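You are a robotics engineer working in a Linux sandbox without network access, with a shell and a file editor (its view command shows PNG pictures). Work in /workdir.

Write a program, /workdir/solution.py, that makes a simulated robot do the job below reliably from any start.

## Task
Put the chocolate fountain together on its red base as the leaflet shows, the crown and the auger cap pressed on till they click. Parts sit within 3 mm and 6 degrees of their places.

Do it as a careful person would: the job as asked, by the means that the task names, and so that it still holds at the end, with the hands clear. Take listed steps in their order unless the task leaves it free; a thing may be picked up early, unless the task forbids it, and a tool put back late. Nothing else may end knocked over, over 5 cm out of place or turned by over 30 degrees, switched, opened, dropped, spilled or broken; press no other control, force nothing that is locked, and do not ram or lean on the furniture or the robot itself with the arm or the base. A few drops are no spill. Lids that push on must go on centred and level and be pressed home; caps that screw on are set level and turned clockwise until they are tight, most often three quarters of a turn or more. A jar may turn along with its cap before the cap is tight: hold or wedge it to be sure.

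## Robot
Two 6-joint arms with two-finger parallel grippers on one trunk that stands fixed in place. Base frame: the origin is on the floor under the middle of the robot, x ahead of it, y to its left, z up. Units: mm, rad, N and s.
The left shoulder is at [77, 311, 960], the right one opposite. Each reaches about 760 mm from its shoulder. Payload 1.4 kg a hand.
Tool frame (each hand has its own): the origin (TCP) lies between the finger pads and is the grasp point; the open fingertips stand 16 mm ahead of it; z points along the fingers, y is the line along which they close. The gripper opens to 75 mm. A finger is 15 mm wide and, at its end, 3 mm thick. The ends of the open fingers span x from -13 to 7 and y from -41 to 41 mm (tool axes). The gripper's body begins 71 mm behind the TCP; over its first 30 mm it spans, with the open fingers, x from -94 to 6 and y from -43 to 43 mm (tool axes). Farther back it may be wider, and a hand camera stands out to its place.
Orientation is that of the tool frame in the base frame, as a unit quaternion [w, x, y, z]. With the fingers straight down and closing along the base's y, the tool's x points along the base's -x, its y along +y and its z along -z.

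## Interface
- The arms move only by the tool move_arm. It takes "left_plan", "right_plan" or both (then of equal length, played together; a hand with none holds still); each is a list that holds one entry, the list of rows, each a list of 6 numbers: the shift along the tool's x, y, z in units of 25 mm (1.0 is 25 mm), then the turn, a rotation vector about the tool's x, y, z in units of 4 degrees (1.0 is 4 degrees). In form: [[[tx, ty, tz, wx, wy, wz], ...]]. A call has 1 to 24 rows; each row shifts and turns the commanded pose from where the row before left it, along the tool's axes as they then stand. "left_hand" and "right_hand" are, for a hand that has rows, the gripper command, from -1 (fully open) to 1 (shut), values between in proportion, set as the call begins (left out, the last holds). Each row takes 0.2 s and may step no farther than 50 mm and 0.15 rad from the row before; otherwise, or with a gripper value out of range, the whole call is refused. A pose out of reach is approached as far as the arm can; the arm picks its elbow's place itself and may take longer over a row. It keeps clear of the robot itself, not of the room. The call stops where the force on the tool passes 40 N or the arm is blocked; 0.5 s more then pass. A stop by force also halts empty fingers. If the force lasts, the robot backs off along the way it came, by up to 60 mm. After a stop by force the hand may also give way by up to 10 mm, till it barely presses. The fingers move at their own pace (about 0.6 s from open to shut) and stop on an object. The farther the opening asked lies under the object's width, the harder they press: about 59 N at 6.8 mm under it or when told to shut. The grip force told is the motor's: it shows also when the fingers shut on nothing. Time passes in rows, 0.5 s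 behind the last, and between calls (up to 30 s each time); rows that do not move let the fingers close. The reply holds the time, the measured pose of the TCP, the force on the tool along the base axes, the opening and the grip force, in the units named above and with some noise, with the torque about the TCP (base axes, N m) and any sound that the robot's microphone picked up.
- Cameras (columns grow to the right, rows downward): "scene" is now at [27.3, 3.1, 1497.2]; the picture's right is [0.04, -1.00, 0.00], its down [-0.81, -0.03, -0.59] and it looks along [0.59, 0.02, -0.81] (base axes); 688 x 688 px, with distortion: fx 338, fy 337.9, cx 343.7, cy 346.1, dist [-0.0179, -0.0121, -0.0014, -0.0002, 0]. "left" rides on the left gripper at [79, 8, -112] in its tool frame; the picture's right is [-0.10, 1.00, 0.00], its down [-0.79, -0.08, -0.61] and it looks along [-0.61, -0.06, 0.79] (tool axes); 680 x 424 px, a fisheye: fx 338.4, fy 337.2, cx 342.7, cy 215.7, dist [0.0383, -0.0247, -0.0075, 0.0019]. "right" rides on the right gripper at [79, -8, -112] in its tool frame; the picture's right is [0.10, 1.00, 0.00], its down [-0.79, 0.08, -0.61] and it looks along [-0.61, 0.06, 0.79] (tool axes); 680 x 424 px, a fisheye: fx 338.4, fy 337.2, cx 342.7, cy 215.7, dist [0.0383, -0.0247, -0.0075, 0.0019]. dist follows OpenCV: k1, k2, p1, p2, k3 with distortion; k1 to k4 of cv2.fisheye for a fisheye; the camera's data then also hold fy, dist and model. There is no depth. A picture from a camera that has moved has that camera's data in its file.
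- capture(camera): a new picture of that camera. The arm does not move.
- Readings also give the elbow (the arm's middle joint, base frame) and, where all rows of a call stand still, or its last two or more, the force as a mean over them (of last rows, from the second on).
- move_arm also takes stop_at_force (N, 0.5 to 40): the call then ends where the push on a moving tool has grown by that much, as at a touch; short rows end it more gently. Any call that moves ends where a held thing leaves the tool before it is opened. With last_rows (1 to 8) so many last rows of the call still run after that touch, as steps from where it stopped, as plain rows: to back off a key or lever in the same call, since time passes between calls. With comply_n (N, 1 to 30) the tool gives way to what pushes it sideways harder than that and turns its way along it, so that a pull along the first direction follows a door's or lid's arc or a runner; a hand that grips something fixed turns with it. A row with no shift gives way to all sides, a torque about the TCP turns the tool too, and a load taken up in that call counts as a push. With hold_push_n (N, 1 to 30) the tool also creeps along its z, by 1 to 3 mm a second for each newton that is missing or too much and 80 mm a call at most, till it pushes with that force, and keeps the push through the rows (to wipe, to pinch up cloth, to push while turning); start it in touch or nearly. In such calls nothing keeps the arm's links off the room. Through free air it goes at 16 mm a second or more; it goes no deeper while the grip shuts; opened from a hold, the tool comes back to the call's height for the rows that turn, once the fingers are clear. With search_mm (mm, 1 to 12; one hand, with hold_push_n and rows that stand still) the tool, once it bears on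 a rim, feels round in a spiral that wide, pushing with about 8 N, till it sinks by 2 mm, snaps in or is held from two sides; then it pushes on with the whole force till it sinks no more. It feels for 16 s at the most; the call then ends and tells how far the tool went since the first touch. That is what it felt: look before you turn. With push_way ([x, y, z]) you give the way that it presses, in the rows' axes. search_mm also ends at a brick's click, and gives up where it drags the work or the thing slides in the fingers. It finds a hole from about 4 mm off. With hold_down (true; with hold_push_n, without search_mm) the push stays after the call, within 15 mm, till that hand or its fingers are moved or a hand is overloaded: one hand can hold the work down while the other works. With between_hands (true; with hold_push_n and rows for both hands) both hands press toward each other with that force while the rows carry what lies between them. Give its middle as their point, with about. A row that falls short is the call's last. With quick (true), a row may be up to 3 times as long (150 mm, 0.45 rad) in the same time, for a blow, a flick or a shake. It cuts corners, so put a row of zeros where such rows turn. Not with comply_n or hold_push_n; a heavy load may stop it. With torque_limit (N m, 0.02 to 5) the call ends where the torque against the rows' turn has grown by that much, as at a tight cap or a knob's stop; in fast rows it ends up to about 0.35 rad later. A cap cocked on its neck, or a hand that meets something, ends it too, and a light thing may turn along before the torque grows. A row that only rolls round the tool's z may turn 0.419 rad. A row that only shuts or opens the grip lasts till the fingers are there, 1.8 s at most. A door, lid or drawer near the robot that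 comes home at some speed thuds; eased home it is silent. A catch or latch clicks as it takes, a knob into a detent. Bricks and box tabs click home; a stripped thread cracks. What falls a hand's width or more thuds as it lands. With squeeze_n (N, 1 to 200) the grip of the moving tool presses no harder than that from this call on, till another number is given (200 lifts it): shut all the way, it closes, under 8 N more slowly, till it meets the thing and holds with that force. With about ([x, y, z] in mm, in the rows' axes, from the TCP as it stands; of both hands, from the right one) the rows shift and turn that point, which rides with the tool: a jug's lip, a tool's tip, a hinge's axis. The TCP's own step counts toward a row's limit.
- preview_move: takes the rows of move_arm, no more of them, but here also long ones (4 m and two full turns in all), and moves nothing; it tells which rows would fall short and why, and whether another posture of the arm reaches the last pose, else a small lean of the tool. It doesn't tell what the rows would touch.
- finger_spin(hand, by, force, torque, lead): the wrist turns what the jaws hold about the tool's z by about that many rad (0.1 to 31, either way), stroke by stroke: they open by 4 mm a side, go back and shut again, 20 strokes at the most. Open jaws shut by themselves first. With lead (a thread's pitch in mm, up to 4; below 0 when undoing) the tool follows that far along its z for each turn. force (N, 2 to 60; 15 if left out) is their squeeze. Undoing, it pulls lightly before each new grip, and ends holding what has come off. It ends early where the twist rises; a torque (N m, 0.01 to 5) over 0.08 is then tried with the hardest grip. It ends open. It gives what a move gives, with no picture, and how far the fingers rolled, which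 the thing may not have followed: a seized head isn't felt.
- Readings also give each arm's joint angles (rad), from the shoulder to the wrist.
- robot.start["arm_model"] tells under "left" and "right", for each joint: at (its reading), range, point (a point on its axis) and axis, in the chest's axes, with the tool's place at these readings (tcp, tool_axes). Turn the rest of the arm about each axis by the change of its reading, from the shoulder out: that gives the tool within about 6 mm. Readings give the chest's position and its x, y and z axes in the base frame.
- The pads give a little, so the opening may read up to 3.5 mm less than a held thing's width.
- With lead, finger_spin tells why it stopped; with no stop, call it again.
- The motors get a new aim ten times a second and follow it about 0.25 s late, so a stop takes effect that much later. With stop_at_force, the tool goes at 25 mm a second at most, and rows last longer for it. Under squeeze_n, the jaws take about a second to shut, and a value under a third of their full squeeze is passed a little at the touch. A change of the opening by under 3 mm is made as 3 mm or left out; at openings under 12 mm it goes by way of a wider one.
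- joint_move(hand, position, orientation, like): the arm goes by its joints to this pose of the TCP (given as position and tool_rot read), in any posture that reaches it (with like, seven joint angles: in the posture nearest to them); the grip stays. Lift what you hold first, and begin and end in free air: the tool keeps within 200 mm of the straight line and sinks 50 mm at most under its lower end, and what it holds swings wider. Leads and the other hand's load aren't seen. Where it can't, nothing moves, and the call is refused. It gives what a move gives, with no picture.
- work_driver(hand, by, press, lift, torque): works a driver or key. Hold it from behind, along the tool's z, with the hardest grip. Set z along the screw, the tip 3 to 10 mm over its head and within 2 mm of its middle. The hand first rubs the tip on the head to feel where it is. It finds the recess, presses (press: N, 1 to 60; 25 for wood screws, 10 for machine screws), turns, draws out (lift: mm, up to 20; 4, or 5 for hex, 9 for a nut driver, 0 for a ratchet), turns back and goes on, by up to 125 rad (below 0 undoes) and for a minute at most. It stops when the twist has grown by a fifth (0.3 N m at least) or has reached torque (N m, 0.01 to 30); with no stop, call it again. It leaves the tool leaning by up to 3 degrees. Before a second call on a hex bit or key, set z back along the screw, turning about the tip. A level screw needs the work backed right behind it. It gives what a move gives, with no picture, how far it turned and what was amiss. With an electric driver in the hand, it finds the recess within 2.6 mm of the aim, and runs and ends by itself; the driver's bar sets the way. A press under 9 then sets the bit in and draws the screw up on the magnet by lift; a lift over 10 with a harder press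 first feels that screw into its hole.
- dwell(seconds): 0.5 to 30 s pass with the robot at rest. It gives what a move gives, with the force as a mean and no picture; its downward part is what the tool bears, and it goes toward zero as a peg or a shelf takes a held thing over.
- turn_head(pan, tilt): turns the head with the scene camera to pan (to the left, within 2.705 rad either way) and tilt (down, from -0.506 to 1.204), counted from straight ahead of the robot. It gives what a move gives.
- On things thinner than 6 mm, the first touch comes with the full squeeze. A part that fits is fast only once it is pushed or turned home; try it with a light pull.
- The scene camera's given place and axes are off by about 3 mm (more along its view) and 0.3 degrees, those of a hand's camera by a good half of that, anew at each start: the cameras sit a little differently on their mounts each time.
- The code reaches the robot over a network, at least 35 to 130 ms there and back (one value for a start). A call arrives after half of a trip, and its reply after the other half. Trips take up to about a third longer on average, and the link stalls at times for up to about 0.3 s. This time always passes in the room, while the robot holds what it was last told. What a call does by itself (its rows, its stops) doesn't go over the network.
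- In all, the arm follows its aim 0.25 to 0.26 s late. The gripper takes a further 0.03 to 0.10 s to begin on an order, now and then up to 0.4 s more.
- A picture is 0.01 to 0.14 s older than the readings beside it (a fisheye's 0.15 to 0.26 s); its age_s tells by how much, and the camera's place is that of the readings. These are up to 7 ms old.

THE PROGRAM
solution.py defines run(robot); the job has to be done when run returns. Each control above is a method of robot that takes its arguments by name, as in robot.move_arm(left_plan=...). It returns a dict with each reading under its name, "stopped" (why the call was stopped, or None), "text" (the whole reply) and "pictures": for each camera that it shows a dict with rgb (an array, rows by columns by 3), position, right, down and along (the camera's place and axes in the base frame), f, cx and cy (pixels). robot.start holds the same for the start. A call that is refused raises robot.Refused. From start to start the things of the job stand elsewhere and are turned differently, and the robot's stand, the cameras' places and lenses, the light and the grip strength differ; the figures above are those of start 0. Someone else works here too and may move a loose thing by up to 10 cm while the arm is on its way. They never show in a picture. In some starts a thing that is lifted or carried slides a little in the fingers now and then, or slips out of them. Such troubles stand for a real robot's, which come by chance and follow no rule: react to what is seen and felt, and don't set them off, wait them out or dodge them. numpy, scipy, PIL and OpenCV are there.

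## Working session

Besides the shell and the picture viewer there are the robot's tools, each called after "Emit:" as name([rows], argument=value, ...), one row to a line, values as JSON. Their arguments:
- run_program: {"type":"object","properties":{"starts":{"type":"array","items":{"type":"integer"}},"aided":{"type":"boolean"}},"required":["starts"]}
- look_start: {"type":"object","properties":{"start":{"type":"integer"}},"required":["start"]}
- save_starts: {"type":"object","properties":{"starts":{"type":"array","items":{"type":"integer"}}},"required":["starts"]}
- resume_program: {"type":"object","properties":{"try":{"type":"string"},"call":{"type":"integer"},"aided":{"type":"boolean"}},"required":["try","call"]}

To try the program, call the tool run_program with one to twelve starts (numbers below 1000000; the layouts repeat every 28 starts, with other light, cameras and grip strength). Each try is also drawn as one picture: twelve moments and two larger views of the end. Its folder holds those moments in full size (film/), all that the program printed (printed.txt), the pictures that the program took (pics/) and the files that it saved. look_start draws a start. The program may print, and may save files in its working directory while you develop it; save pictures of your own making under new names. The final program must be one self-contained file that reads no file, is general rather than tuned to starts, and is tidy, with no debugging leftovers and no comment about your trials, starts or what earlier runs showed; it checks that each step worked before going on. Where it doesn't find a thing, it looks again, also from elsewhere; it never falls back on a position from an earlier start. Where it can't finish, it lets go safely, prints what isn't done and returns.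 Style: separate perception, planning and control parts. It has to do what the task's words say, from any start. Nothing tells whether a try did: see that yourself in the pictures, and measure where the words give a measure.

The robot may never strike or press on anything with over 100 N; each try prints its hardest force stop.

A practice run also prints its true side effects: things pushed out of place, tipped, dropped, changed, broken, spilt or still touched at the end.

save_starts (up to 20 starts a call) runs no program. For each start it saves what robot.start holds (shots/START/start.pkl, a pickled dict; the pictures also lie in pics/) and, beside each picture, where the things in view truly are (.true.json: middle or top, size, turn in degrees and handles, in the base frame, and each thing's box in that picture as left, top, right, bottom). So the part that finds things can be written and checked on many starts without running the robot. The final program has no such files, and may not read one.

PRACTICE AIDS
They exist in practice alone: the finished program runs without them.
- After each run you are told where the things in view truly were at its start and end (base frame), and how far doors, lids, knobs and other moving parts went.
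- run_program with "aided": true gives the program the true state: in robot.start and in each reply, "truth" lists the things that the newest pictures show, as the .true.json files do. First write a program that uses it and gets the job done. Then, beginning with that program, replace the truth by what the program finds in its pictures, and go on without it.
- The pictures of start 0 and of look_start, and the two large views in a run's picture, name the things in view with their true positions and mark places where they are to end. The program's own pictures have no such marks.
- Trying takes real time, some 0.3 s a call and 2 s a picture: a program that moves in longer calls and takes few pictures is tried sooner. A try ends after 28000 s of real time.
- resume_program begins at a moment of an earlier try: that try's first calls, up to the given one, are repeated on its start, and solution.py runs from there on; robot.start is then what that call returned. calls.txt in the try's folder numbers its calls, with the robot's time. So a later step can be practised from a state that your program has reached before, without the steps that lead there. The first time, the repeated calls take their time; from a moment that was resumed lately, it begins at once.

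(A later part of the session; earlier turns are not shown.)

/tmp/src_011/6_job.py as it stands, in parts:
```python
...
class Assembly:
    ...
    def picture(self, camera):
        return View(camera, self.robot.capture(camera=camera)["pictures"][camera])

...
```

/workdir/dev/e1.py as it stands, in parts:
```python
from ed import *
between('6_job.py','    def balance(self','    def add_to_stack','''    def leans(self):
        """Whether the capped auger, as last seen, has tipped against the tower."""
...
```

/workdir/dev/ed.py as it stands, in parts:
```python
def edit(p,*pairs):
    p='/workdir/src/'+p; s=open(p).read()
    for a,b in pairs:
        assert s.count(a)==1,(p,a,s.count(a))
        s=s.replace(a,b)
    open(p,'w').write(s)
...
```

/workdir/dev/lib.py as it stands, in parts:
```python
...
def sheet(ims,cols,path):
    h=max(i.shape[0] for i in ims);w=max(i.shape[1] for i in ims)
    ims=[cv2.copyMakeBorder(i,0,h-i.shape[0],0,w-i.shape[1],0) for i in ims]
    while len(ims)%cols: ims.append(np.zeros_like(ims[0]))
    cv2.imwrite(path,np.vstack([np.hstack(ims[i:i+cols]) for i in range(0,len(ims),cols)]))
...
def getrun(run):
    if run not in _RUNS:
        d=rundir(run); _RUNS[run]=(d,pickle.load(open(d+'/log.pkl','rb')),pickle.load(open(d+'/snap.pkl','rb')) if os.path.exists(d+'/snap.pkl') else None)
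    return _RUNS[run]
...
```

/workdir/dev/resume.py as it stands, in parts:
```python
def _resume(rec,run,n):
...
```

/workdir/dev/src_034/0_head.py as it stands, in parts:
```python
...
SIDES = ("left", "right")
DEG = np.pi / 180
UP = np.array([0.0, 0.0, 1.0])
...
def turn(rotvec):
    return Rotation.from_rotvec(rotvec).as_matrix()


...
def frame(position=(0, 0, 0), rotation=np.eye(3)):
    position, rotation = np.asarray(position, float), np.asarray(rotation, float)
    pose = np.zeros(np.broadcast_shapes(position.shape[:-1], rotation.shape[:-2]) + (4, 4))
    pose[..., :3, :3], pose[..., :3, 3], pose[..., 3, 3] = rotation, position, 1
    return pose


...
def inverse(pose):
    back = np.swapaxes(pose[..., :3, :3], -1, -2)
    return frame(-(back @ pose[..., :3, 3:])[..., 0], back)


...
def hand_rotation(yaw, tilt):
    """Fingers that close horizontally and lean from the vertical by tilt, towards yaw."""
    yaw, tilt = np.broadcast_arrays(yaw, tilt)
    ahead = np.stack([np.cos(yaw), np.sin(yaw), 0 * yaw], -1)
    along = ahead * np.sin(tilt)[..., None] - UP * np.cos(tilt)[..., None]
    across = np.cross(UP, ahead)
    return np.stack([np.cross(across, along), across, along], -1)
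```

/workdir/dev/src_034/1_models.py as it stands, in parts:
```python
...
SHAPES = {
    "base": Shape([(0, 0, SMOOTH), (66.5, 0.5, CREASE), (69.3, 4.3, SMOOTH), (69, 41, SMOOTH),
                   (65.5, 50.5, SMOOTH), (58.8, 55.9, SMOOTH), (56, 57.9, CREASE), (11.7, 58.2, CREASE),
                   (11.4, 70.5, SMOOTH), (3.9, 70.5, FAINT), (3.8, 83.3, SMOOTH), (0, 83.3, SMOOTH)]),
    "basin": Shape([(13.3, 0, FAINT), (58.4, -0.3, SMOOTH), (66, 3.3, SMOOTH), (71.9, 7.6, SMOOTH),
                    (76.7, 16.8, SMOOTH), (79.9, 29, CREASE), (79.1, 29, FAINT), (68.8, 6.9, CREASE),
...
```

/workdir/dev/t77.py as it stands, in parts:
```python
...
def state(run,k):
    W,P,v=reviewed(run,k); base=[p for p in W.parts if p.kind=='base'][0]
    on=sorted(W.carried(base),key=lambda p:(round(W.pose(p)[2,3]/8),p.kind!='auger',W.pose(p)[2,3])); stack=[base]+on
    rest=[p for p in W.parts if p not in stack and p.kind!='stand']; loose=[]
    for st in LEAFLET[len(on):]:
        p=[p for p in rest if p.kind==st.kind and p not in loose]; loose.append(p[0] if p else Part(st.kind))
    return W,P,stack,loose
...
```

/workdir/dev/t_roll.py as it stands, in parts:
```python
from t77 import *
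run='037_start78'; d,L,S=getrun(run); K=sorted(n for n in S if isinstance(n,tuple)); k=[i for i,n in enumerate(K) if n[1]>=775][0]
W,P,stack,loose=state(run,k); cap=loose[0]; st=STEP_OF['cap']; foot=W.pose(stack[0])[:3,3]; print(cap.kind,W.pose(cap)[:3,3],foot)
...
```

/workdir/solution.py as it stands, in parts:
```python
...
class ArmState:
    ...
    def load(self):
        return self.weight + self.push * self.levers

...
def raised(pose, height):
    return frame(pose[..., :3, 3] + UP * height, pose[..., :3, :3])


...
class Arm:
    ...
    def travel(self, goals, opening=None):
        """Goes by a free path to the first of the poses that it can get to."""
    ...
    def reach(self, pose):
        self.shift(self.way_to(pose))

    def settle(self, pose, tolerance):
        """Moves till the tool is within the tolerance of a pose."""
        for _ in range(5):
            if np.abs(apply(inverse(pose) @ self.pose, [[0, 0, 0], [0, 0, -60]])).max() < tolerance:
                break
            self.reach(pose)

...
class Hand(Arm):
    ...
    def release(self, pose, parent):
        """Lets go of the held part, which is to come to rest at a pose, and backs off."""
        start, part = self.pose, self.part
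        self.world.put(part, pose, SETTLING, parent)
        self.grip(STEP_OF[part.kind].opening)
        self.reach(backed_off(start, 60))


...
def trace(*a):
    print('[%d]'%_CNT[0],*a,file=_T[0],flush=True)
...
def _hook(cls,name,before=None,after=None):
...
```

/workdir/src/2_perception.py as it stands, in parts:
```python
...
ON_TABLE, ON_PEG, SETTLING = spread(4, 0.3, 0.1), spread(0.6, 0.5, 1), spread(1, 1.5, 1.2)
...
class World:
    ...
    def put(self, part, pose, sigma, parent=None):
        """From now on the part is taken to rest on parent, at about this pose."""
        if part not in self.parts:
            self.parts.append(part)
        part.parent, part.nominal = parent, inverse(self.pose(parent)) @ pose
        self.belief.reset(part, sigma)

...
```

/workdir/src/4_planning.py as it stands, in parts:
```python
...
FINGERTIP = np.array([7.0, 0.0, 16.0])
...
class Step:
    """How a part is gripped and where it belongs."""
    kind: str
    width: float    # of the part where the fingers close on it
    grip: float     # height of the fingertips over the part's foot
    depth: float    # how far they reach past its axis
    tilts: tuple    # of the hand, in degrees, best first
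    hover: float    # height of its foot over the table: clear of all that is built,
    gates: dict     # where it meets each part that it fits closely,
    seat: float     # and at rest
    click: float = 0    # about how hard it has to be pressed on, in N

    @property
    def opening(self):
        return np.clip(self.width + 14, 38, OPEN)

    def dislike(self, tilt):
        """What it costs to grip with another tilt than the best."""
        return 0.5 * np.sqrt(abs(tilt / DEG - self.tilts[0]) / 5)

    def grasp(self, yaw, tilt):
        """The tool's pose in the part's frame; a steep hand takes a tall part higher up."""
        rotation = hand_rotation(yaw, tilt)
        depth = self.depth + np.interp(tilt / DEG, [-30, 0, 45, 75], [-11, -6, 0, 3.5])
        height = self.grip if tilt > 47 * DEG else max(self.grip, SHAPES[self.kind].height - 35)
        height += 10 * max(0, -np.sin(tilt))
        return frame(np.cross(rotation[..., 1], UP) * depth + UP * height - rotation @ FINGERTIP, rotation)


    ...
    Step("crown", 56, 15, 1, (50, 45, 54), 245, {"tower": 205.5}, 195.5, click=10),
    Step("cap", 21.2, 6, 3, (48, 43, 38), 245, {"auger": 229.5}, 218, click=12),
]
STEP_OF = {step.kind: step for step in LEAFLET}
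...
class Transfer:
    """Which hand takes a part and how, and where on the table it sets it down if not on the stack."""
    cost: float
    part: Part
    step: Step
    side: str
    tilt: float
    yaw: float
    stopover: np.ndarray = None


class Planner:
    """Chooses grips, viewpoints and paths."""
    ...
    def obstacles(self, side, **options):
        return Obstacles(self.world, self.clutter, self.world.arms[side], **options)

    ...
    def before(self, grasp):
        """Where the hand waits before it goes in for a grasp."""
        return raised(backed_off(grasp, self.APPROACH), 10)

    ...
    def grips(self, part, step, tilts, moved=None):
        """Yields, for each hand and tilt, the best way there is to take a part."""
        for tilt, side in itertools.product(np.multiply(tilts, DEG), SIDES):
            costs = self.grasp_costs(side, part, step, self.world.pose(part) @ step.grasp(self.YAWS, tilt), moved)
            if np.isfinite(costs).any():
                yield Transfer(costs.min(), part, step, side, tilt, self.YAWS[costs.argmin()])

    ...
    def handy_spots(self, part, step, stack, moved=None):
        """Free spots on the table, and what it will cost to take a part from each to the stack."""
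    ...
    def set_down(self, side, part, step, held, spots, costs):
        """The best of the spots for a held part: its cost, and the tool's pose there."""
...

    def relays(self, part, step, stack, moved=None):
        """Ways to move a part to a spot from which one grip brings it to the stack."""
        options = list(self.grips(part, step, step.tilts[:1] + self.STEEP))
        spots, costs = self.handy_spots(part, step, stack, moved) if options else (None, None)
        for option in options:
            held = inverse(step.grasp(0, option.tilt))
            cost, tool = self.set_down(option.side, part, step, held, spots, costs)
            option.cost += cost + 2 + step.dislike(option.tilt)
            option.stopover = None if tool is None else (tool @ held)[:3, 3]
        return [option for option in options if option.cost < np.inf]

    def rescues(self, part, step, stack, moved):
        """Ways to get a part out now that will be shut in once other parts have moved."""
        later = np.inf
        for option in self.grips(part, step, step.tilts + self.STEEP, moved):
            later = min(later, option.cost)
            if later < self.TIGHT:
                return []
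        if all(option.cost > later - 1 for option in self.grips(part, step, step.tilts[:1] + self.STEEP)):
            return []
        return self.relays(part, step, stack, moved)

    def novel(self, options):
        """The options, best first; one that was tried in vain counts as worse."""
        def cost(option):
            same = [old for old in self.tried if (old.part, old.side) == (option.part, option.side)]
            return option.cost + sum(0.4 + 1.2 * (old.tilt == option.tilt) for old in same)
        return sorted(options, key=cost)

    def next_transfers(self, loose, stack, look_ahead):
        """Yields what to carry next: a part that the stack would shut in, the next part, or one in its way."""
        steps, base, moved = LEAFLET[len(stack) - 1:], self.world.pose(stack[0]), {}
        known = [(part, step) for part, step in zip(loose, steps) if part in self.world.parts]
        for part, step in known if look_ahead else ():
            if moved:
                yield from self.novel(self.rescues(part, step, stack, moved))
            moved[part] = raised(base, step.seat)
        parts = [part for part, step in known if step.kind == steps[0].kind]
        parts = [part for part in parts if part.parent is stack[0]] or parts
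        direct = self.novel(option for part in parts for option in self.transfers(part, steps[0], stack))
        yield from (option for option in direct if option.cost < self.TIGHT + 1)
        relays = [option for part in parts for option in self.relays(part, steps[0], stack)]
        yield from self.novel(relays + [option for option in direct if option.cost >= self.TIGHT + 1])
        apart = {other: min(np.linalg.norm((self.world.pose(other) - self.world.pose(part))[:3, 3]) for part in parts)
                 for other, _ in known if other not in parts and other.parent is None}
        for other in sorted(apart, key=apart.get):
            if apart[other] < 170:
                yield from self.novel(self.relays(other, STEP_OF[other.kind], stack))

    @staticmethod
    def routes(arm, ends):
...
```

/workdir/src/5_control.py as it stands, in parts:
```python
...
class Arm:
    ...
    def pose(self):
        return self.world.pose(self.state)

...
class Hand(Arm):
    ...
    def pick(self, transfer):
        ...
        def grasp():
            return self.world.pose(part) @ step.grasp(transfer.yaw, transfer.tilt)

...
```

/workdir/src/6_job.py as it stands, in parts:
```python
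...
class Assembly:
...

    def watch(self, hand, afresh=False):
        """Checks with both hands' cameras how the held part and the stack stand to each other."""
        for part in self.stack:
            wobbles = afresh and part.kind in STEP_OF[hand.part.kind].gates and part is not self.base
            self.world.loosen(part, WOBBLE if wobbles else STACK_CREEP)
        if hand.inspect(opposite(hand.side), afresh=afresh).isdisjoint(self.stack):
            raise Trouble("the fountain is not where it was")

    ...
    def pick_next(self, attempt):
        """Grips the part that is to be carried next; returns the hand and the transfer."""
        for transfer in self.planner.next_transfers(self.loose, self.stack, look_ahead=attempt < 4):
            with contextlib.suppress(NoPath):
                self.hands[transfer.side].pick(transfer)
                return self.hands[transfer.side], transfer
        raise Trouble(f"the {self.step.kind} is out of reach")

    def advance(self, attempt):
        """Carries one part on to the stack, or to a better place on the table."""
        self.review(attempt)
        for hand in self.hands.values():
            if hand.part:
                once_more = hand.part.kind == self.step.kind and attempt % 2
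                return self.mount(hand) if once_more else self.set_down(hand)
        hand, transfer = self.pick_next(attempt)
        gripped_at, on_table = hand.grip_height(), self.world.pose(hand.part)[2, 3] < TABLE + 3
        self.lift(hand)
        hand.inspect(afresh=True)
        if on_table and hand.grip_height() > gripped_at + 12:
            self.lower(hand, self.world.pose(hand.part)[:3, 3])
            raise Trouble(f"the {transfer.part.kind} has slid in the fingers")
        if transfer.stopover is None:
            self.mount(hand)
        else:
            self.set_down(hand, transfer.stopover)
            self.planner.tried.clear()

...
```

View /workdir/dev/a.png

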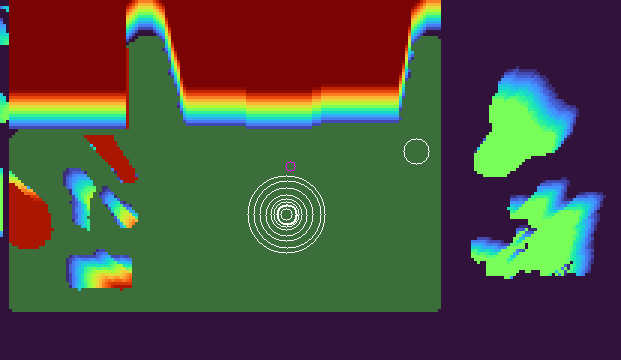

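```bash
cd /workdir/dev; cat resume.py; cat ed.py; cat x5.py | head -30
```

```text
def _resume(rec,run,n):
    "an Assembly as it was just before the picture of call n was fitted"
    d='/workdir/runs/'+run; L=_pk.load(open(d+'/log.pkl','rb')); S=_pk.load(open(d+'/snap.pkl','rb')); s=S[n]
    rec.start=L[0][2]; rec.log[0]=L[0]; A=Assembly(rec); W=A.world
    parts={i:Part(k,nom) for i,k,nom,_ in s['parts']}
    for i,k,nom,par in s['parts']: parts[i].parent=None if par is None else W.arms[par] if par in SIDES else parts[par]
    W.parts=list(parts.values()); W.belief.mean,W.belief.cov=s['mean'].copy(),s['cov'].copy(); W.belief.blocks={parts.get(k,k):v for k,v in s['blocks'].items()}
    for sd,a in s['arms'].items(): W.arms[sd].__dict__.update(a)
    A.base=[p for p in W.parts if p.kind=='base'][0]; A.stand=[p for p in W.parts if p.kind=='stand'][0]
    on=sorted(W.carried(A.base),key=lambda p:(round(W.pose(p)[2,3]/8),p.kind!='auger',W.pose(p)[2,3])); A.stack=[A.base]; rest=[p for p in W.parts if p not in on and p.kind not in('base','stand')]; A.loose=[]
    for st in LEAFLET:
        p=[p for p in on if p.kind==st.kind]
        if p and not A.loose: A.stack.append(p[0]); on.remove(p[0])
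        else: p=[p for p in rest+on if p.kind==st.kind and p not in A.loose]; A.loose.append(p[0] if p else Part(st.kind))
    key=max(k for k in S if isinstance(k,tuple) and k[1]<=n); h=S[key].astype(int)
    A.planner.clutter=Clutter(Survey.AREA[0],h,h<250,np.unpackbits(S['after%d'%key[1]]['taken'])[:2*688*688].reshape(2,688,688)>0)
    return A
def _truth(rec,*names):
    T={}
    for _,_,r in rec.log[1:]:
        for t in r.get('truth') or []: T[t['name']]=t
    return ' '.join('%s %s t%s'%(n.split()[-1][:3],_v(np.subtract(T[n]['centre'],np.r_[T['fountain base']['centre'][:2],0]),0),T[n]['tilt']) for n in names if n in T and 'fountain base' in T)
def edit(p,*pairs):
    p='/workdir/src/'+p; s=open(p).read()
    for a,b in pairs:
        assert s.count(a)==1,(p,a,s.count(a))
        s=s.replace(a,b)
    open(p,'w').write(s)
def between(p,a,b,new):
    p='/workdir/src/'+p; s=open(p).read(); i=s.index(a); j=s.index(b,i) if b else len(s)
    open(p,'w').write(s[:i]+new+s[j:])
RUN,SNAP,SIDE='026_start55',670,'left'
def _DEV(rec):
    A=_resume(rec,RUN,SNAP); W=A.world; _focus(); hand=A.hands[SIDE]; cap=A.stack[-1]; step=STEP_OF['cap']; hand.opening=38
    off=lambda: (W.pose(cap)-A.plumb())[:2,3]
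    def see():
        W.loosen(cap,TIPPING); ok=A.shows_after_release(cap); return _v(off())+('' if ok else '!')
    def tr():
        hand.eyes.picture(opposite(SIDE)); T={t['name']:t for t in rec.log[-1][2]['truth']}; return _truth(rec,'fountain auger','auger cap')+' turn %s'%T['fountain auger'].get('turn')
    print(see(),'yaw %.0f'%(heading(hand.pose)/DEG)); tr(); print([t for t in rec.log[-1][2]['truth'] if 'auger' in t['name']][0])
    g=step.grasp(heading(hand.pose),angle_between(hand.pose[:3,2],-UP))
    for by in [15]*10:
        try:
            hand.settle(backed_off(frame(W.pose(cap)[:3,3])@g,40),3)
            hand.close_on(cap,step,lambda: frame(W.pose(cap)[:3,3])@g)
            hand.rock(A.plumb,0)
            for _ in range(3):
                p=W.pose(cap)[:3,3]; hand.reach(frame(p,turn(UP*by/3*DEG))@frame(-p)@hand.pose); hand.rock(A.plumb,0)
            hand.centre(A.plumb,functools.partial(A.watch,hand))
            at=_v(off()); A.let_go(hand)
            print('at',at,'->',see(),tr())
        except Trouble as e: print(e); A.withdraw(hand)
```

```bash
cd /workdir/dev; export OMP_NUM_THREADS=1 OPENBLAS_NUM_THREADS=1; cp -r ../src src_037; cat > e_roll.py <<'E'
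from ed import *
edit('4_planning.py',
('''    click: float = 0    # about how hard it has to be pressed on, in N
''','''    click: float = 0    # about how hard it has to be pressed on, in N
    rolls: tuple = ()   # to the sides, in degrees, with which a hand can still draw it out of a narrow gap
'''),
('''    def grasp(self, yaw, tilt):
        """The tool's pose in the part's frame; a steep hand takes a tall part higher up."""
        rotation = hand_rotation(yaw, tilt)
        depth = self.depth + np.interp(tilt / DEG, [-30, 0, 45, 75], [-11, -6, 0, 3.5])
        height = self.grip if tilt > 47 * DEG else max(self.grip, SHAPES[self.kind].height - 35)
        height += 10 * max(0, -np.sin(tilt))
        return frame(np.cross(rotation[..., 1], UP) * depth + UP * height - rotation @ FINGERTIP, rotation)
''','''    def grasp(self, yaw, tilt, roll=0.0):
        """The tool's pose in the part's frame; a steep hand takes a tall part higher up."""
        rotation = hand_rotation(yaw, tilt)
        ahead = np.cross(rotation[..., 1], UP)
        depth = self.depth + np.interp(tilt / DEG, [-30, 0, 45, 75], [-11, -6, 0, 3.5])
        height = self.grip if tilt > 47 * DEG else max(self.grip, SHAPES[self.kind].height - 35)
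        height += 10 * max(0, -np.sin(tilt)) + 0.4 * self.opening * abs(np.sin(roll))
        return frame(UP * height, turn(ahead * roll)) @ frame(ahead * depth - rotation @ FINGERTIP, rotation)
'''),
('''{"auger": 229.5}, 218, click=12),''','''{"auger": 229.5}, 218, click=12, rolls=(25, -25)),'''),
('''    stopover: np.ndarray = None

''','''    stopover: np.ndarray = None
    roll: float = 0.0

'''),
('''    def rescues(self, part, step, stack, moved):''','''    def extractions(self, part, step, stack):
        """Ways to draw a part out of a narrow gap with a hand that is rolled to one side."""
        options = []
        for side, tilt, roll in itertools.product(SIDES, np.multiply(step.tilts + self.STEEP, DEG),
                                                  np.multiply(step.rolls, DEG)):
            grasps = self.world.pose(part) @ step.grasp(self.YAWS, tilt, roll)
            costs = self.obstacles(side, ignore=[part]).cost(np.stack([self.before(grasps), grasps], 1),
                                                             step.opening, least=-3)
            if np.isfinite(costs).any():
                options.append(Transfer(costs.min(), part, step, side, tilt, self.YAWS[costs.argmin()], roll=roll))
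        return self.with_stopovers(options, stack)

    def rescues(self, part, step, stack, moved):'''),
('''    def relays(self, part, step, stack, moved=None):
        """Ways to move a part to a spot from which one grip brings it to the stack."""
        options = list(self.grips(part, step, step.tilts[:1] + self.STEEP))
        spots, costs = self.handy_spots(part, step, stack, moved) if options else (None, None)
        for option in options:
            held = inverse(step.grasp(0, option.tilt))
            cost, tool = self.set_down(option.side, part, step, held, spots, costs)
            option.cost += cost + 2 + step.dislike(option.tilt)
            option.stopover = None if tool is None else (tool @ held)[:3, 3]
        return [option for option in options if option.cost < np.inf]
''','''    def with_stopovers(self, options, stack, moved=None):
        """Those of some ways to take one part that also bring it to a handy spot."""
        if not options:
            return []
        part, step = options[0].part, options[0].step
        spots, costs = self.handy_spots(part, step, stack, moved)
        for option in options:
            held = inverse(step.grasp(0, option.tilt, option.roll))
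            cost, tool = self.set_down(option.side, part, step, held, spots, costs)
            option.cost += cost + 2 + step.dislike(option.tilt)
            option.stopover = None if tool is None else (tool @ held)[:3, 3]
        return [option for option in options if option.cost < np.inf]

    def relays(self, part, step, stack, moved=None):
        """Ways to move a part to a spot from which one grip brings it to the stack."""
        return self.with_stopovers(list(self.grips(part, step, step.tilts[:1] + self.STEEP)), stack, moved)
'''),
('''                yield from self.novel(self.relays(other, STEP_OF[other.kind], stack))
''','''                yield from self.novel(self.relays(other, STEP_OF[other.kind], stack))
        yield from self.novel(option for part in parts for option in self.extractions(part, steps[0], stack))
'''))
edit('5_control.py',
('step.grasp(transfer.yaw, transfer.tilt)','step.grasp(transfer.yaw, transfer.tilt, transfer.roll)'))
E
python3 e_roll.py; cat > t_roll2.py <<'E'
from t77 import *
run='037_start78'; d,L,S=getrun(run); K=sorted(n for n in S if isinstance(n,tuple)); k=[i for i,n in enumerate(K) if n[1]>=775][0]
W,P,stack,loose=state(run,k); cap=loose[0]; st=STEP_OF['cap']; foot=W.pose(stack[0])[:3,3]
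for dist,ang in ((96.8,-4.3),(92,0),(105,0),(115,0),(92,30),(92,-30),(100,15),(100,-15),(92,45),(125,0),(140,0)):
  W.put(cap,frame(foot+dist*np.array([np.cos(ang*DEG),np.sin(ang*DEG),0])),ON_TABLE); t0=time.time()
  print(dist,ang,[(o.side[0],round(o.tilt/DEG),round(o.roll/DEG),round(o.yaw/DEG),round(float(o.cost),1)) for o in itertools.islice(P.next_transfers(loose,stack,True),4)],round(time.time()-t0,1))
E
python3 t_roll2.py
```

```text
96.8 -4.3 [('r', 48, 25, 78, 8.2), ('r', 43, 25, 72, 14.0), ('l', 48, -25, -78, 15.3), ('r', -30, 25, -54, 15.9)] 9.2
92 0 [('r', 48, 25, 78, 14.7), ('l', 48, -25, -78, 15.2), ('r', -30, 25, -54, 16.0), ('l', 0, -25, 0, 17.2)] 10.3
105 0 [('r', 48, 25, 72, 11.4), ('l', 48, -25, -72, 12.5), ('l', 43, -25, -72, 13.5), ('r', 20, 25, 18, 13.7)] 16.1
115 0 [('l', -30, 0, 84, 14.5), ('r', -30, 0, -84, 14.6), ('r', 48, 25, 66, 6.1), ('l', 48, -25, -72, 6.3)] 19.9
92 30 [('l', -30, 0, 66, 15.5), ('l', -30, -25, 48, 8.3), ('l', -18, -25, 30, 8.5), ('l', 0, -25, 18, 8.8)] 20.4
92 -30 [('r', -30, 0, -72, 13.7), ('r', -18, 25, -30, 5.5), ('r', -30, 25, -48, 7.0), ('r', 0, 25, -18, 7.5)] 9.9
100 15 [('l', 48, -25, -78, 6.1), ('l', 43, -25, -72, 7.0), ('l', 38, -25, -66, 7.8), ('l', 36, -25, -66, 8.0)] 16.8
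100 -15 [('r', 48, 25, 72, 5.2), ('r', 43, 25, 72, 5.9), ('r', -30, 25, -54, 7.1), ('r', 38, 25, 66, 7.1)] 6.3
92 45 [('l', -30, 0, 72, 8.5), ('l', -18, -25, 42, 6.6), ('l', -30, -25, 48, 7.1), ('l', 0, -25, 30, 9.0)] 20.8
125 0 [('l', 48, 0, -96, 5.0), ('r', 48, 0, 96, 7.1), ('l', 48, 0, -96, 7.3), ('r', 48, 0, 96, 9.1)] 5.5
140 0 [('l', 48, 0, -78, 3.2), ('r', 48, 0, 78, 3.3), ('l', 43, 0, -78, 3.4), ('r', 43, 0, 78, 3.5)] 0.6
```

```bash
cd /workdir/dev; export OMP_NUM_THREADS=1 OPENBLAS_NUM_THREADS=1; cat > e_roll2.py <<'E'
from ed import *
edit('6_job.py',
('''    def watch(self, hand, afresh=False):''','''    def extract(self, hand, transfer):
        """Backs out of a gap with a part that may sit askew in the fingers, and sets it down as it was taken."""
        held = inverse(transfer.step.grasp(0, transfer.tilt, transfer.roll))
        hand.reach(raised(hand.pose, 4))
        hand.reach(self.planner.before(hand.pose))
        tool = self.planner.set_down(hand.side, hand.part, transfer.step, held, [transfer.stopover], [0])[1]
        hand.travel([raised(tool, self.planner.APPROACH)])
        hand.settle(raised(tool, 10), 3)
        hand.settle(tool, 1)
        hand.release(frame(transfer.stopover), None)

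    def watch(self, hand, afresh=False):'''),
('''        hand, transfer = self.pick_next(attempt)
''','''        hand, transfer = self.pick_next(attempt)
        if transfer.roll:
            return self.extract(hand, transfer)
'''))
E
python3 e_roll2.py; cat > x9.py <<'E'
RUN,SNAP='037_start78','after775'
def _DEV(rec):
    d='/workdir/runs/'+RUN; S=_pk.load(open(d+'/snap.pkl','rb')); S[775]=S[SNAP]; _ld=_pk.load
    _pk.load=lambda f: S if f.name.endswith('snap.pkl') else _ld(f)
    A=_resume(rec,RUN,775); _pk.load=_ld
    def peek(h,*a,**k):
        if h.part: 
            h.eyes.picture(h.side); trace('FOUND truth',[(t['centre'],t['tilt']) for t in rec.log[-1][2]['truth'] if t['name']=='auger cap'],h.state.gap)
    _hook(Hand,'close_on',after=peek); _hook(Hand,'release',before=peek)
    A.run()
E
cd ..; ./build.sh dev; cat dev/resume.py dev/x9.py >> solution.py; sed -n '770,778p' runs/037_start78/calls.txt | cut -c1-100; python3 - <<'E'
import pickle,numpy
S=pickle.load(open('/workdir/runs/037_start78/snap.pkl','rb')); print([k for k in S if isinstance(k,str)][-12:])
L=pickle.load(open('/workdir/runs/037_start78/log.pkl','rb')); print([(i,L[i][0]) for i in range(768,778)])
E
```

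```text
2235 solution.py
770 1056.5 s capture
771 1057.3 s preview_move
772 1061.1 s move_arm
773 1061.2 s capture
774 1062.0 s preview_move
775 1066.0 s move_arm
776 1067.3 s capture
777 1068.8 s capture
778 1070.3 s capture
['after587', 'after647', 'after681', 'after754', 'after775', 'after776', 'after777', 'after778', 'after779', 'after780', 'after781', 'after782']
[(768, 'preview_move'), (769, 'move_arm'), (770, 'capture'), (771, 'preview_move'), (772, 'move_arm'), (773, 'capture'), (774, 'preview_move'), (775, 'move_arm'), (776, 'capture'), (777, 'capture')]
```

Emit:
resume_program(try="037_start78", call=775, aided=true)

```text
start 78: the program ran to its end; ended at 1415 s after 218 calls; force stops 0; side effects: none; picture: runs/038_start78/film.png
truly, at the start (base frame, mm): fountain base middle [417.0, 43.0, 772.0], turned -84.0 degrees; fountain basin middle [462.0, 239.0, 745.0], turned -92.0 degrees; fountain auger middle [544.0, -215.0, 819.0], turned -85.0 degrees; fountain tower middle [532.0, -122.0, 797.0], turned 52.0 degrees; large tier middle [276.0, 240.0, 743.0], turned 98.0 degrees; tier spacer middle [277.0, 85.0, 738.0], turned -176.0 degrees; medium tier middle [423.0, -122.0, 743.0], turned 114.0 degrees; tier spacer middle [238.0, -52.0, 738.0], turned -138.0 degrees; small tier middle [400.0, -280.0, 743.0], turned 12.0 degrees; fountain crown middle [281.0, -171.0, 742.0], turned -40.0 degrees; auger cap middle [558.0, 73.0, 742.0], turned 74.0 degrees; pump spring middle [300.0, 383.0, 768.0], turned -90.0 degrees; peg stand middle [544.0, -215.0, 741.0], turned -85.0 degrees; pump plunger middle [410.0, 363.0, 774.0], turned -90.0 degrees; pump barrel middle [500.0, 362.0, 794.0], turned -90.0 degrees; small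 parts board middle [300.0, 413.0, 742.0], turned -90.0 degrees
truly, at the end (base frame, mm): fountain base middle [416.0, 42.0, 772.0], turned -85.0 degrees; fountain basin middle [415.0, 41.0, 803.0], turned -173.0 degrees; fountain auger middle [415.0, 43.0, 881.0], turned -53.0 degrees; fountain tower middle [414.0, 42.0, 869.0], turned 70.0 degrees; large tier middle [414.0, 43.0, 849.0], turned 129.0 degrees; medium tier middle [414.0, 42.0, 880.0], turned 79.0 degrees; small tier middle [414.0, 42.0, 912.0], turned 59.0 degrees; fountain crown middle [414.0, 42.0, 938.0], turned -35.0 degrees; auger cap middle [496.0, 32.0, 742.0], turned 95.0 degrees; pump spring middle [300.0, 383.0, 768.0], turned -90.0 degrees; valve ball middle [300.0, 443.0, 749.0], turned -90.0 degrees; green tea towel middle [377.0, -458.0, 747.0], its own corners [[356.0, -369.0, 731.0], [315.0, -425.0, 731.0], [450.0, -537.0, 731.0], [475.0, -411.0, 732.0]], 27% lying open; small parts board middle [300.0, 413.0, 742.0], turned -90.0 degrees; pump plunger middle [410.0, 363.0, 774.0], turned -90.0 degrees; sauce crock middle [410.0, 573.0, 782.0], turned -90.0 degrees; spout head middle [438.0, 447.0, 747.0], turned -90.0 degrees
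Trouble: the fingers missed the cap
Trouble: the fingers missed the cap
Trouble: the cap is not where it was
Trouble: the cap is not where it was
Trouble: cannot find: cap
Trouble: cannot find: cap
Trouble: cannot find: cap
Trouble: cannot find: cap
Trouble: cannot find: cap
Not mounted: cap
wall 483 cpu 68
```

```bash
cd /workdir; head -60 runs/038_start78/trace.txt | cut -c1-170; ls runs/038_start78/pics | head -30 | tr '\n' ' '
```

```text
[1]    see sc bsn:102 cro:80 sml:78 lar:89 stn:94 med:97 bas:93 aug:89
[1] FOUND bas 419,46,730 stn 544,-213,730 cap 515,38,730
[1] PICK cap 515,38,730 right tilt 48 yaw 78 cost 8.2 RELAY to 520,-88,730
[3]  travel right 529,-6,794 yaw 77 tilt 52
[4]    see ri cap:100
[11]    see ri cap:100
[22]  grip right 0 gap 0.0 at 523.4,36.5,767.6 lead -0.1,-2.6,0.7
[22] TROUBLE in close_on : the fingers missed the cap
[22] WITHDRAW left 38.2
[23]  grip left 75.0 gap 74.9 at 322.9,447.4,1006.2 lead 0.0,0.0,0.0
[23] WITHDRAW right 0.0
[24]  grip right 38.0 gap 38.0 at 521.4,34.6,759.8 lead 0.0,0.0,0.0
[27]  travel right 324,-450,1011 yaw 10 tilt 23
[28]    see sc bsn:102 cro:81 sml:78 lar:89 stn:94 med:97 bas:93 aug:83
[28] PICK cap 516,38,730 right tilt 48 yaw 78 cost 7.8 RELAY to 520,-88,730
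[30]  travel right 528,-10,796 yaw 77 tilt 52
[31]    see ri cap:100/s9
[38]    see ri cap:99
[49]  grip right 0 gap 0.0 at 502.5,41.6,761.6 lead -23.9,8.6,5.7
[49] TROUBLE in close_on : the fingers missed the cap
[49] WITHDRAW left 74.9
[49] WITHDRAW right 0.0
[50]  grip right 38.0 gap 37.4 at 509.0,34.9,760.0 lead 0.0,0.0,0.0
[53]  travel right 328,-451,1017 yaw 11 tilt 21
[54]    see sc bsn:77 cro:66 !sml:52 lar:68 stn:94 med:74 bas:90 aug:67
[54] FOUND cap 504,37,730
[54] PICK cap 504,37,730 right tilt 0 yaw -6 cost 15.7 RELAY to 376,-136,730
[56]  travel right 503,3,804 yaw -6 tilt 24
[57]    see ri 
[57]    see ri 
[57] TROUBLE in aim_at : the cap is not where it was
[57] WITHDRAW left 74.9
[57] WITHDRAW right 38.0
[60]  travel right 324,-450,1013 yaw 10 tilt 23
[61]    see sc bsn:80 cro:66 sml:57 lar:68 stn:94 med:74 bas:86 !aug:44
[63]  travel left 305,164,945 yaw -42 tilt 22
[64]    see le bsn:75/s12 sml:54 med:81 lar:73 bas:97 stn:75 cro:58
[66]  travel left 299,-113,903 yaw 6 tilt 22
[67]    see le bsn:95 bas:93 lar:67 med:84 stn:64 sml:72
[69]  travel left 278,-35,943 yaw -30 tilt 22
[70]    see le bsn:92 cro:76 sml:93 med:90 lar:95 bas:91 stn:69 aug:57
[72]  travel left 476,249,905 yaw -90 tilt 22
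[73]    see le bsn:53/s14 lar:57 bas:95 stn:89 med:65
[75]  travel left 321,449,1010 yaw -11 tilt 22
[75]    see sc bsn:82 cro:69 sml:57 lar:71 stn:94 med:84 bas:89 !aug:50
[75] FOUND cap 499,36,730
[75] PICK cap 499,36,730 right tilt 0 yaw -6 cost 15.0 RELAY to 376,-136,730
[77]  travel right 499,4,807 yaw -6 tilt 24
[78]    see ri 
[78]    see ri 
[78] TROUBLE in aim_at : the cap is not where it was
[78] WITHDRAW left 74.9
[78] WITHDRAW right 38.0
[81]  travel right 323,-451,1013 yaw 10 tilt 23
[82]    see sc bsn:80 cro:67 sml:54 lar:66 stn:97 med:77 bas:90 !aug:33
[84]  travel left 237,111,938 yaw -42 tilt 12
[85]    see le bsn:78/s9 bas:98 lar:71 med:78 stn:85
[87]  travel left 240,-79,883 yaw -6 tilt 12
[88]    see le bsn:97 bas:98 stn:93 lar:66
[90]  travel left 277,-59,887 yaw -54 tilt 11
1001_left.json 1001_left.png 1004_left.json 1004_left.png 1007_left.json 1007_left.png 1010_left.json 1010_left.png 1015_right.json 1015_right.png 1018_right.json 1018_right.png 1021_right.json 1021_right.png 1024_right.json 1024_right.png 1027_scene.json 1027_scene.png 1030_left.json 1030_left.png 1031_left.json 1031_left.png 1032_left.json 1032_left.png 1035_left.json 1035_left.png 1040_right.json 1040_right.png 1043_right.json 1043_right.png 
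```

```bash
cd /workdir/dev; export OMP_NUM_THREADS=1 OPENBLAS_NUM_THREADS=1; cat > t_r3.py <<'E'
from lib import *
d='/workdir/runs/038_start78'; L=pickle.load(open(d+'/log.pkl','rb'))
for i in list(range(3,25))+list(range(37,51)):
    n,kw,r=L[i]
    if n=='move_arm':
        rows=np.array(kw.get('right_plan',kw.get('left_plan'))[0]); print(i,r['right_position'],r['right_force'],r['right_ft_torque'],(rows[:,:3].sum(0)*25).round(1),np.round(r['right_joint angles'],2))
F=sorted(glob.glob(d+'/pics/*.png'),key=lambda f:int(os.path.basename(f).split('_')[0])); print([os.path.basename(f) for f in F[:12]], len(F), sum(e[0]=='capture' for e in L))
F=F[-sum(e[0]=='capture' for e in L):]
sheet([cv2.imread(f)[::-1,::-1] for f in (F[1],F[2],F[4],F[5])],2,'a.png')
E
python3 t_r3.py
```

```text
3 [529.4, -3.4, 793.6] [-3.2, -0.9, -0.5] [-0.02, -0.04, 0.01] [-273.8  141.6  484.5] [ 0.36  1.34  0.    0.57  1.    0.69 -0.72]
5 [527.5, 0.2, 789.0] [1.2, 0.5, 0.0] [-0.01, 0.02, 0.01] [0.5 2.4 3.6] [ 0.37  1.34  0.    0.59  0.97  0.68 -0.72]
6 [524.2, -0.8, 788.3] [3.5, 0.5, 0.0] [-0.03, 0.0, -0.01] [-1.4  2.7 -1.9] [ 0.37  1.32  0.    0.62  0.96  0.68 -0.72]
7 [526.6, 0.7, 793.3] [-1.3, -0.7, -0.4] [-0.03, 0.04, -0.04] [-4.1  0.1 -2.2] [ 0.37  1.32  0.    0.61  0.96  0.68 -0.72]
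8 [525.6, 0.7, 792.7] [3.4, 0.1, -0.6] [0.02, 0.02, 0.0] [ 1.1 -0.2 -0.4] [ 0.37  1.31  0.    0.63  0.95  0.68 -0.72]
9 [525.9, 0.2, 792.7] [0.3, 0.6, -0.1] [0.02, -0.01, 0.02] [ 0.2 -0.8 -0.5] [ 0.37  1.31  0.    0.63  0.95  0.68 -0.72]
10 [525.2, 24.8, 772.3] [-0.9, 0.2, -0.4] [-0.04, -0.01, 0.04] [ 6.6 -5.4 36.4] [ 0.41  1.38  0.    0.57  0.88  0.68 -0.66]
12 [520.9, 35.1, 755.7] [0.8, -0.8, 0.7] [0.06, -0.01, 0.04] [ 6.8 -0.7 18.5] [ 0.43  1.42  0.    0.56  0.84  0.7  -0.62]
13 [520.2, 34.7, 752.0] [0.9, -0.4, 1.2] [0.02, -0.11, 0.02] [-0.5  0.9 -0.3] [ 0.43  1.41  0.    0.6   0.81  0.7  -0.62]
14 [519.6, 34.3, 755.5] [-2.1, -1.5, 0.1] [0.03, -0.07, 0.01] [-3.6  1.6 -2.6] [ 0.43  1.41  0.    0.57  0.84  0.7  -0.62]
15 [522.2, 36.1, 761.3] [3.8, 1.3, -0.6] [-0.01, 0.01, 0.0] [-1.8 -0.4 -0.5] [ 0.43  1.42  0.    0.54  0.86  0.7  -0.62]
16 [519.3, 34.6, 754.2] [0.6, -0.2, 0.0] [-0.04, -0.02, -0.03] [ 4.3 -0.2  2.5] [ 0.43  1.42  0.    0.57  0.84  0.7  -0.63]
17 [519.4, 34.3, 752.0] [1.3, 0.1, 0.3] [-0.01, -0.03, 0.0] [-1.8 -0.6 -0.9] [ 0.43  1.4   0.    0.61  0.81  0.7  -0.62]
18 [520.3, 34.1, 756.4] [-2.5, -0.9, -0.1] [-0.03, -0.02, -0.01] [-3.6 -0.2 -2.6] [ 0.43  1.4   0.    0.59  0.83  0.7  -0.62]
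19 [523.2, 34.9, 759.2] [-2.8, -0.9, 1.4] [-0.01, -0.01, 0.01] [-0.  -1.7 -0.2] [ 0.43  1.4   0.    0.58  0.83  0.7  -0.62]
20 [522.8, 34.2, 757.2] [-0.1, -0.8, 0.4] [-0.01, -0.04, 0.0] [ 3.7 -0.7  1.1] [ 0.43  1.4   0.    0.59  0.82  0.7  -0.62]
21 [522.1, 33.1, 756.0] [-4.4, -0.9, 0.2] [-0.01, -0.07, 0.0] [ 1.8 -0.6 -0.2] [ 0.43  1.41  0.    0.57  0.83  0.7  -0.62]
22 [524.5, 36.1, 766.5] [-1.2, -0.2, 1.1] [0.03, 0.07, 0.04] [0. 0. 0.] [ 0.43  1.4   0.    0.58  0.83  0.68 -0.62]
23 [524.4, 36.1, 766.3] [-0.7, -0.7, 0.8] [0.03, 0.05, 0.02] [0. 0. 0.] [ 0.43  1.4   0.    0.58  0.83  0.68 -0.62]
24 [522.5, 34.1, 758.5] [1.2, 0.1, 0.0] [0.02, 0.01, 0.0] [0. 0. 0.] [ 0.43  1.42  0.    0.56  0.84  0.69 -0.62]
37 [511.2, 22.2, 768.1] [-1.4, -0.9, 0.5] [0.01, 0.0, -0.01] [ 9.3 -5.2 38.6] [ 0.42  1.29  0.    0.78  0.77  0.69 -0.65]
39 [512.6, 32.8, 758.9] [-1.3, -1.3, 0.7] [0.09, 0.1, 0.07] [ 2.4 -0.5 16.6] [ 0.44  1.3   0.    0.79  0.7   0.7  -0.61]
40 [511.7, 33.5, 755.0] [-0.7, -2.1, 0.3] [0.12, 0.1, 0.06] [2.6 3.2 3.2] [ 0.44  1.3   0.    0.8   0.68  0.7  -0.6 ]
41 [511.2, 33.4, 755.1] [4.9, 0.1, 0.7] [0.05, 0.22, 0.07] [0.1 3.8 0.2] [ 0.44  1.3   0.    0.8   0.69  0.7  -0.6 ]
42 [510.9, 33.1, 755.3] [2.7, -1.4, -0.5] [0.09, 0.2, 0.13] [-0.   3.4  0.2] [ 0.44  1.31  0.    0.79  0.7   0.7  -0.61]
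43 [510.5, 32.8, 755.3] [2.3, -0.6, -0.5] [0.1, 0.21, 0.08] [-0.4  3.1  0.5] [ 0.44  1.31  0.    0.78  0.72  0.7  -0.62]
44 [510.4, 33.0, 755.4] [-0.3, -1.9, -0.6] [0.11, 0.04, 0.0] [-0.   2.3  1.3] [ 0.44  1.32  0.    0.77  0.72  0.7  -0.62]
45 [510.2, 33.5, 755.4] [6.1, -0.9, -0.4] [0.03, 0.21, 0.14] [0.1 2.3 1.2] [ 0.44  1.31  0.    0.79  0.71  0.7  -0.61]
46 [510.3, 33.7, 755.5] [6.3, -1.1, -0.5] [0.07, 0.25, 0.13] [0.3 1.9 0.8] [ 0.44  1.3   0.    0.8   0.7   0.7  -0.61]
47 [509.7, 32.9, 754.7] [-6.3, -3.7, 2.2] [-0.05, -0.04, -0.09] [0.4 1.8 0.7] [ 0.44  1.32  0.    0.77  0.72  0.71 -0.62]
48 [510.0, 33.4, 755.3] [6.7, -0.8, -0.3] [0.05, 0.24, 0.15] [-0.7  1.8  0.8] [ 0.44  1.31  0.    0.79  0.7   0.7  -0.61]
49 [501.2, 43.8, 760.3] [6.1, 1.4, 1.2] [0.06, 0.12, 0.11] [0. 0. 0.] [ 0.46  1.31  0.    0.79  0.71  0.67 -0.6 ]
50 [510.0, 34.3, 758.5] [4.8, -1.9, -0.5] [0.25, 0.28, 0.25] [0. 0. 0.] [ 0.44  1.3   0.    0.8   0.7   0.69 -0.61]
['834_scene.png', '837_right.png', '844_right.png', '861_scene.png', '864_right.png', '871_right.png', '887_scene.png', '890_right.png', '894_scene.png', '897_left.png', '900_left.png', '903_left.png'] 59 59
```

View /workdir/dev/a.png

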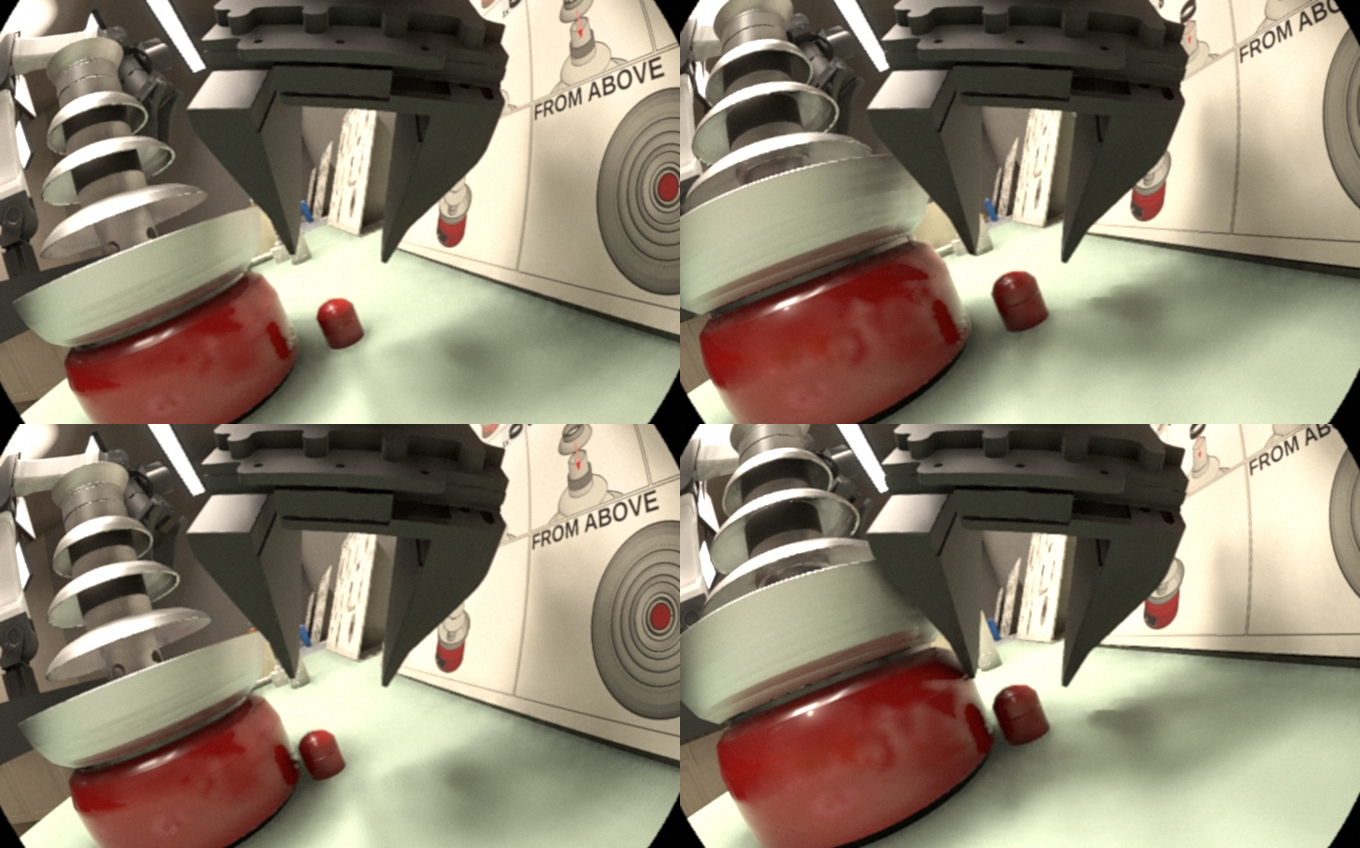

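```bash
cd /workdir/dev; export OMP_NUM_THREADS=1 OPENBLAS_NUM_THREADS=1; cat > t_wander.py <<'E'
import pickle,glob,numpy as np,os
R=[]
for d in sorted(glob.glob('/workdir/runs/03[1235678]*')+glob.glob('/workdir/runs/026*')):
    if not os.path.exists(d+'/log.pkl'): continue
    L=pickle.load(open(d+'/log.pkl','rb')); last=None
    for i,(n,kw,r) in enumerate(L):
        if n!='move_arm': continue
        s='left' if 'left_plan' in kw else 'right'; rows=np.array(kw[s+'_plan'][0])
        if last is not None and not rows.any() and kw.get(s+'_hand')==1:
            R.append((os.path.basename(d),i,s,np.linalg.norm(np.subtract(r[s+'_position'],last[s+'_position'])),r[s+'_joint angles'],r[s+'_position']))
        last=r
e=np.array([r[4][3] for r in R]); w=np.array([r[3] for r in R])
for lo,hi in zip([0,.6,.7,.8,.9,1,1.2,1.5,2],[.6,.7,.8,.9,1,1.2,1.5,2,4]):
    m=(e>=lo)&(e<hi)
    if m.any(): print(lo,hi,m.sum(),np.percentile(w[m],[50,90,100]).round(1))
for r in sorted(R,key=lambda r:-r[3])[:10]: print(r[0],r[1],r[2],round(r[3],1),np.round(r[4],2),r[5])
for r in sorted(R,key=lambda r:r[4][3])[:10]: print(r[0],r[1],r[2],round(r[3],1),np.round(r[4],2),r[5])
E
python3 t_wander.py
```

```text
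0 0.6 1 [11.2 11.2 11.2]
0.6 0.7 5 [1.3 2.9 3.1]
0.7 0.8 12 [ 1.   5.7 14.5]
0.8 0.9 26 [0.8 1.7 5.6]
0.9 1 37 [0.8 2.3 4.9]
1 1.2 55 [0.4 1.7 3.7]
1.2 1.5 80 [0.5 2.1 5.5]
1.5 2 264 [0.5 1.5 3.9]
2 4 369 [0.5 1.2 7.7]
038_start78 49 right 14.5 [ 0.46  1.31  0.    0.79  0.71  0.67 -0.6 ] [501.2, 43.8, 760.3]
038_start78 22 right 11.2 [ 0.43  1.4   0.    0.58  0.83  0.68 -0.62] [524.5, 36.1, 766.5]
037_start78 248 right 7.7 [ 0.96  0.34  0.    2.56 -0.74  1.43 -0.13] [271.0, 37.5, 814.0]
037_start80 253 right 6.4 [ 0.61  0.35  0.    2.44 -0.41  0.96 -0.48] [323.7, -18.7, 811.5]
036_start67 251 right 5.9 [ 1.05  0.35  0.    2.49 -0.72  1.74  0.19] [289.1, 55.0, 829.9]
037_start74 301 right 5.9 [1.05 0.82 0.   0.72 0.66 1.58 0.06] [369.8, 240.7, 1032.2]
036_start72 681 left 5.6 [ 0.63  1.17  0.    0.87  0.19  1.38 -0.16] [590.3, -113.9, 828.6]
036_start67 409 left 5.5 [1.15 0.93 0.   1.27 0.14 2.1  0.53] [364.0, -224.6, 833.3]
037_start80 660 left 4.9 [ 1.01  0.94  0.    0.9   0.38  1.48 -0.08] [393.5, -257.4, 928.8]
035_start58 683 left 4.3 [0.82 0.41 0.   1.41 0.55 1.92 0.34] [440.2, -46.1, 1001.1]
038_start78 22 right 11.2 [ 0.43  1.4   0.    0.58  0.83  0.68 -0.62] [524.5, 36.1, 766.5]
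031_start72 601 left 3.1 [0.64 1.42 0.   0.61 0.25 1.72 0.13] [616.4, -91.2, 756.4]
032_start78 547 left 0.8 [ 0.99  1.37  0.    0.66  0.28  1.35 -0.21] [406.7, -275.7, 764.4]
032_start85 48 right 1.3 [ 0.42  1.32  0.    0.68  0.54  1.31 -0.29] [617.0, -18.6, 756.4]
026_start57 48 right 2.6 [ 0.42  1.32  0.    0.69  0.55  1.31 -0.28] [615.4, -20.2, 757.3]
037_start78 574 left 0.7 [ 0.99  1.36  0.    0.69  0.26  1.35 -0.21] [405.6, -274.6, 762.1]
037_start74 301 right 5.9 [1.05 0.82 0.   0.72 0.66 1.58 0.06] [369.8, 240.7, 1032.2]
032_start84 388 left 0.6 [0.83 1.33 0.   0.74 0.1  1.64 0.08] [534.3, -208.7, 790.2]
035_start57 48 right 0.7 [ 0.43  1.3   0.    0.76  0.48  1.38 -0.19] [613.3, -19.4, 749.0]
026_start55 177 left 0.5 [ 0.88  1.28  0.    0.77  0.02  1.58 -0.01] [515.6, -242.7, 825.1]
```

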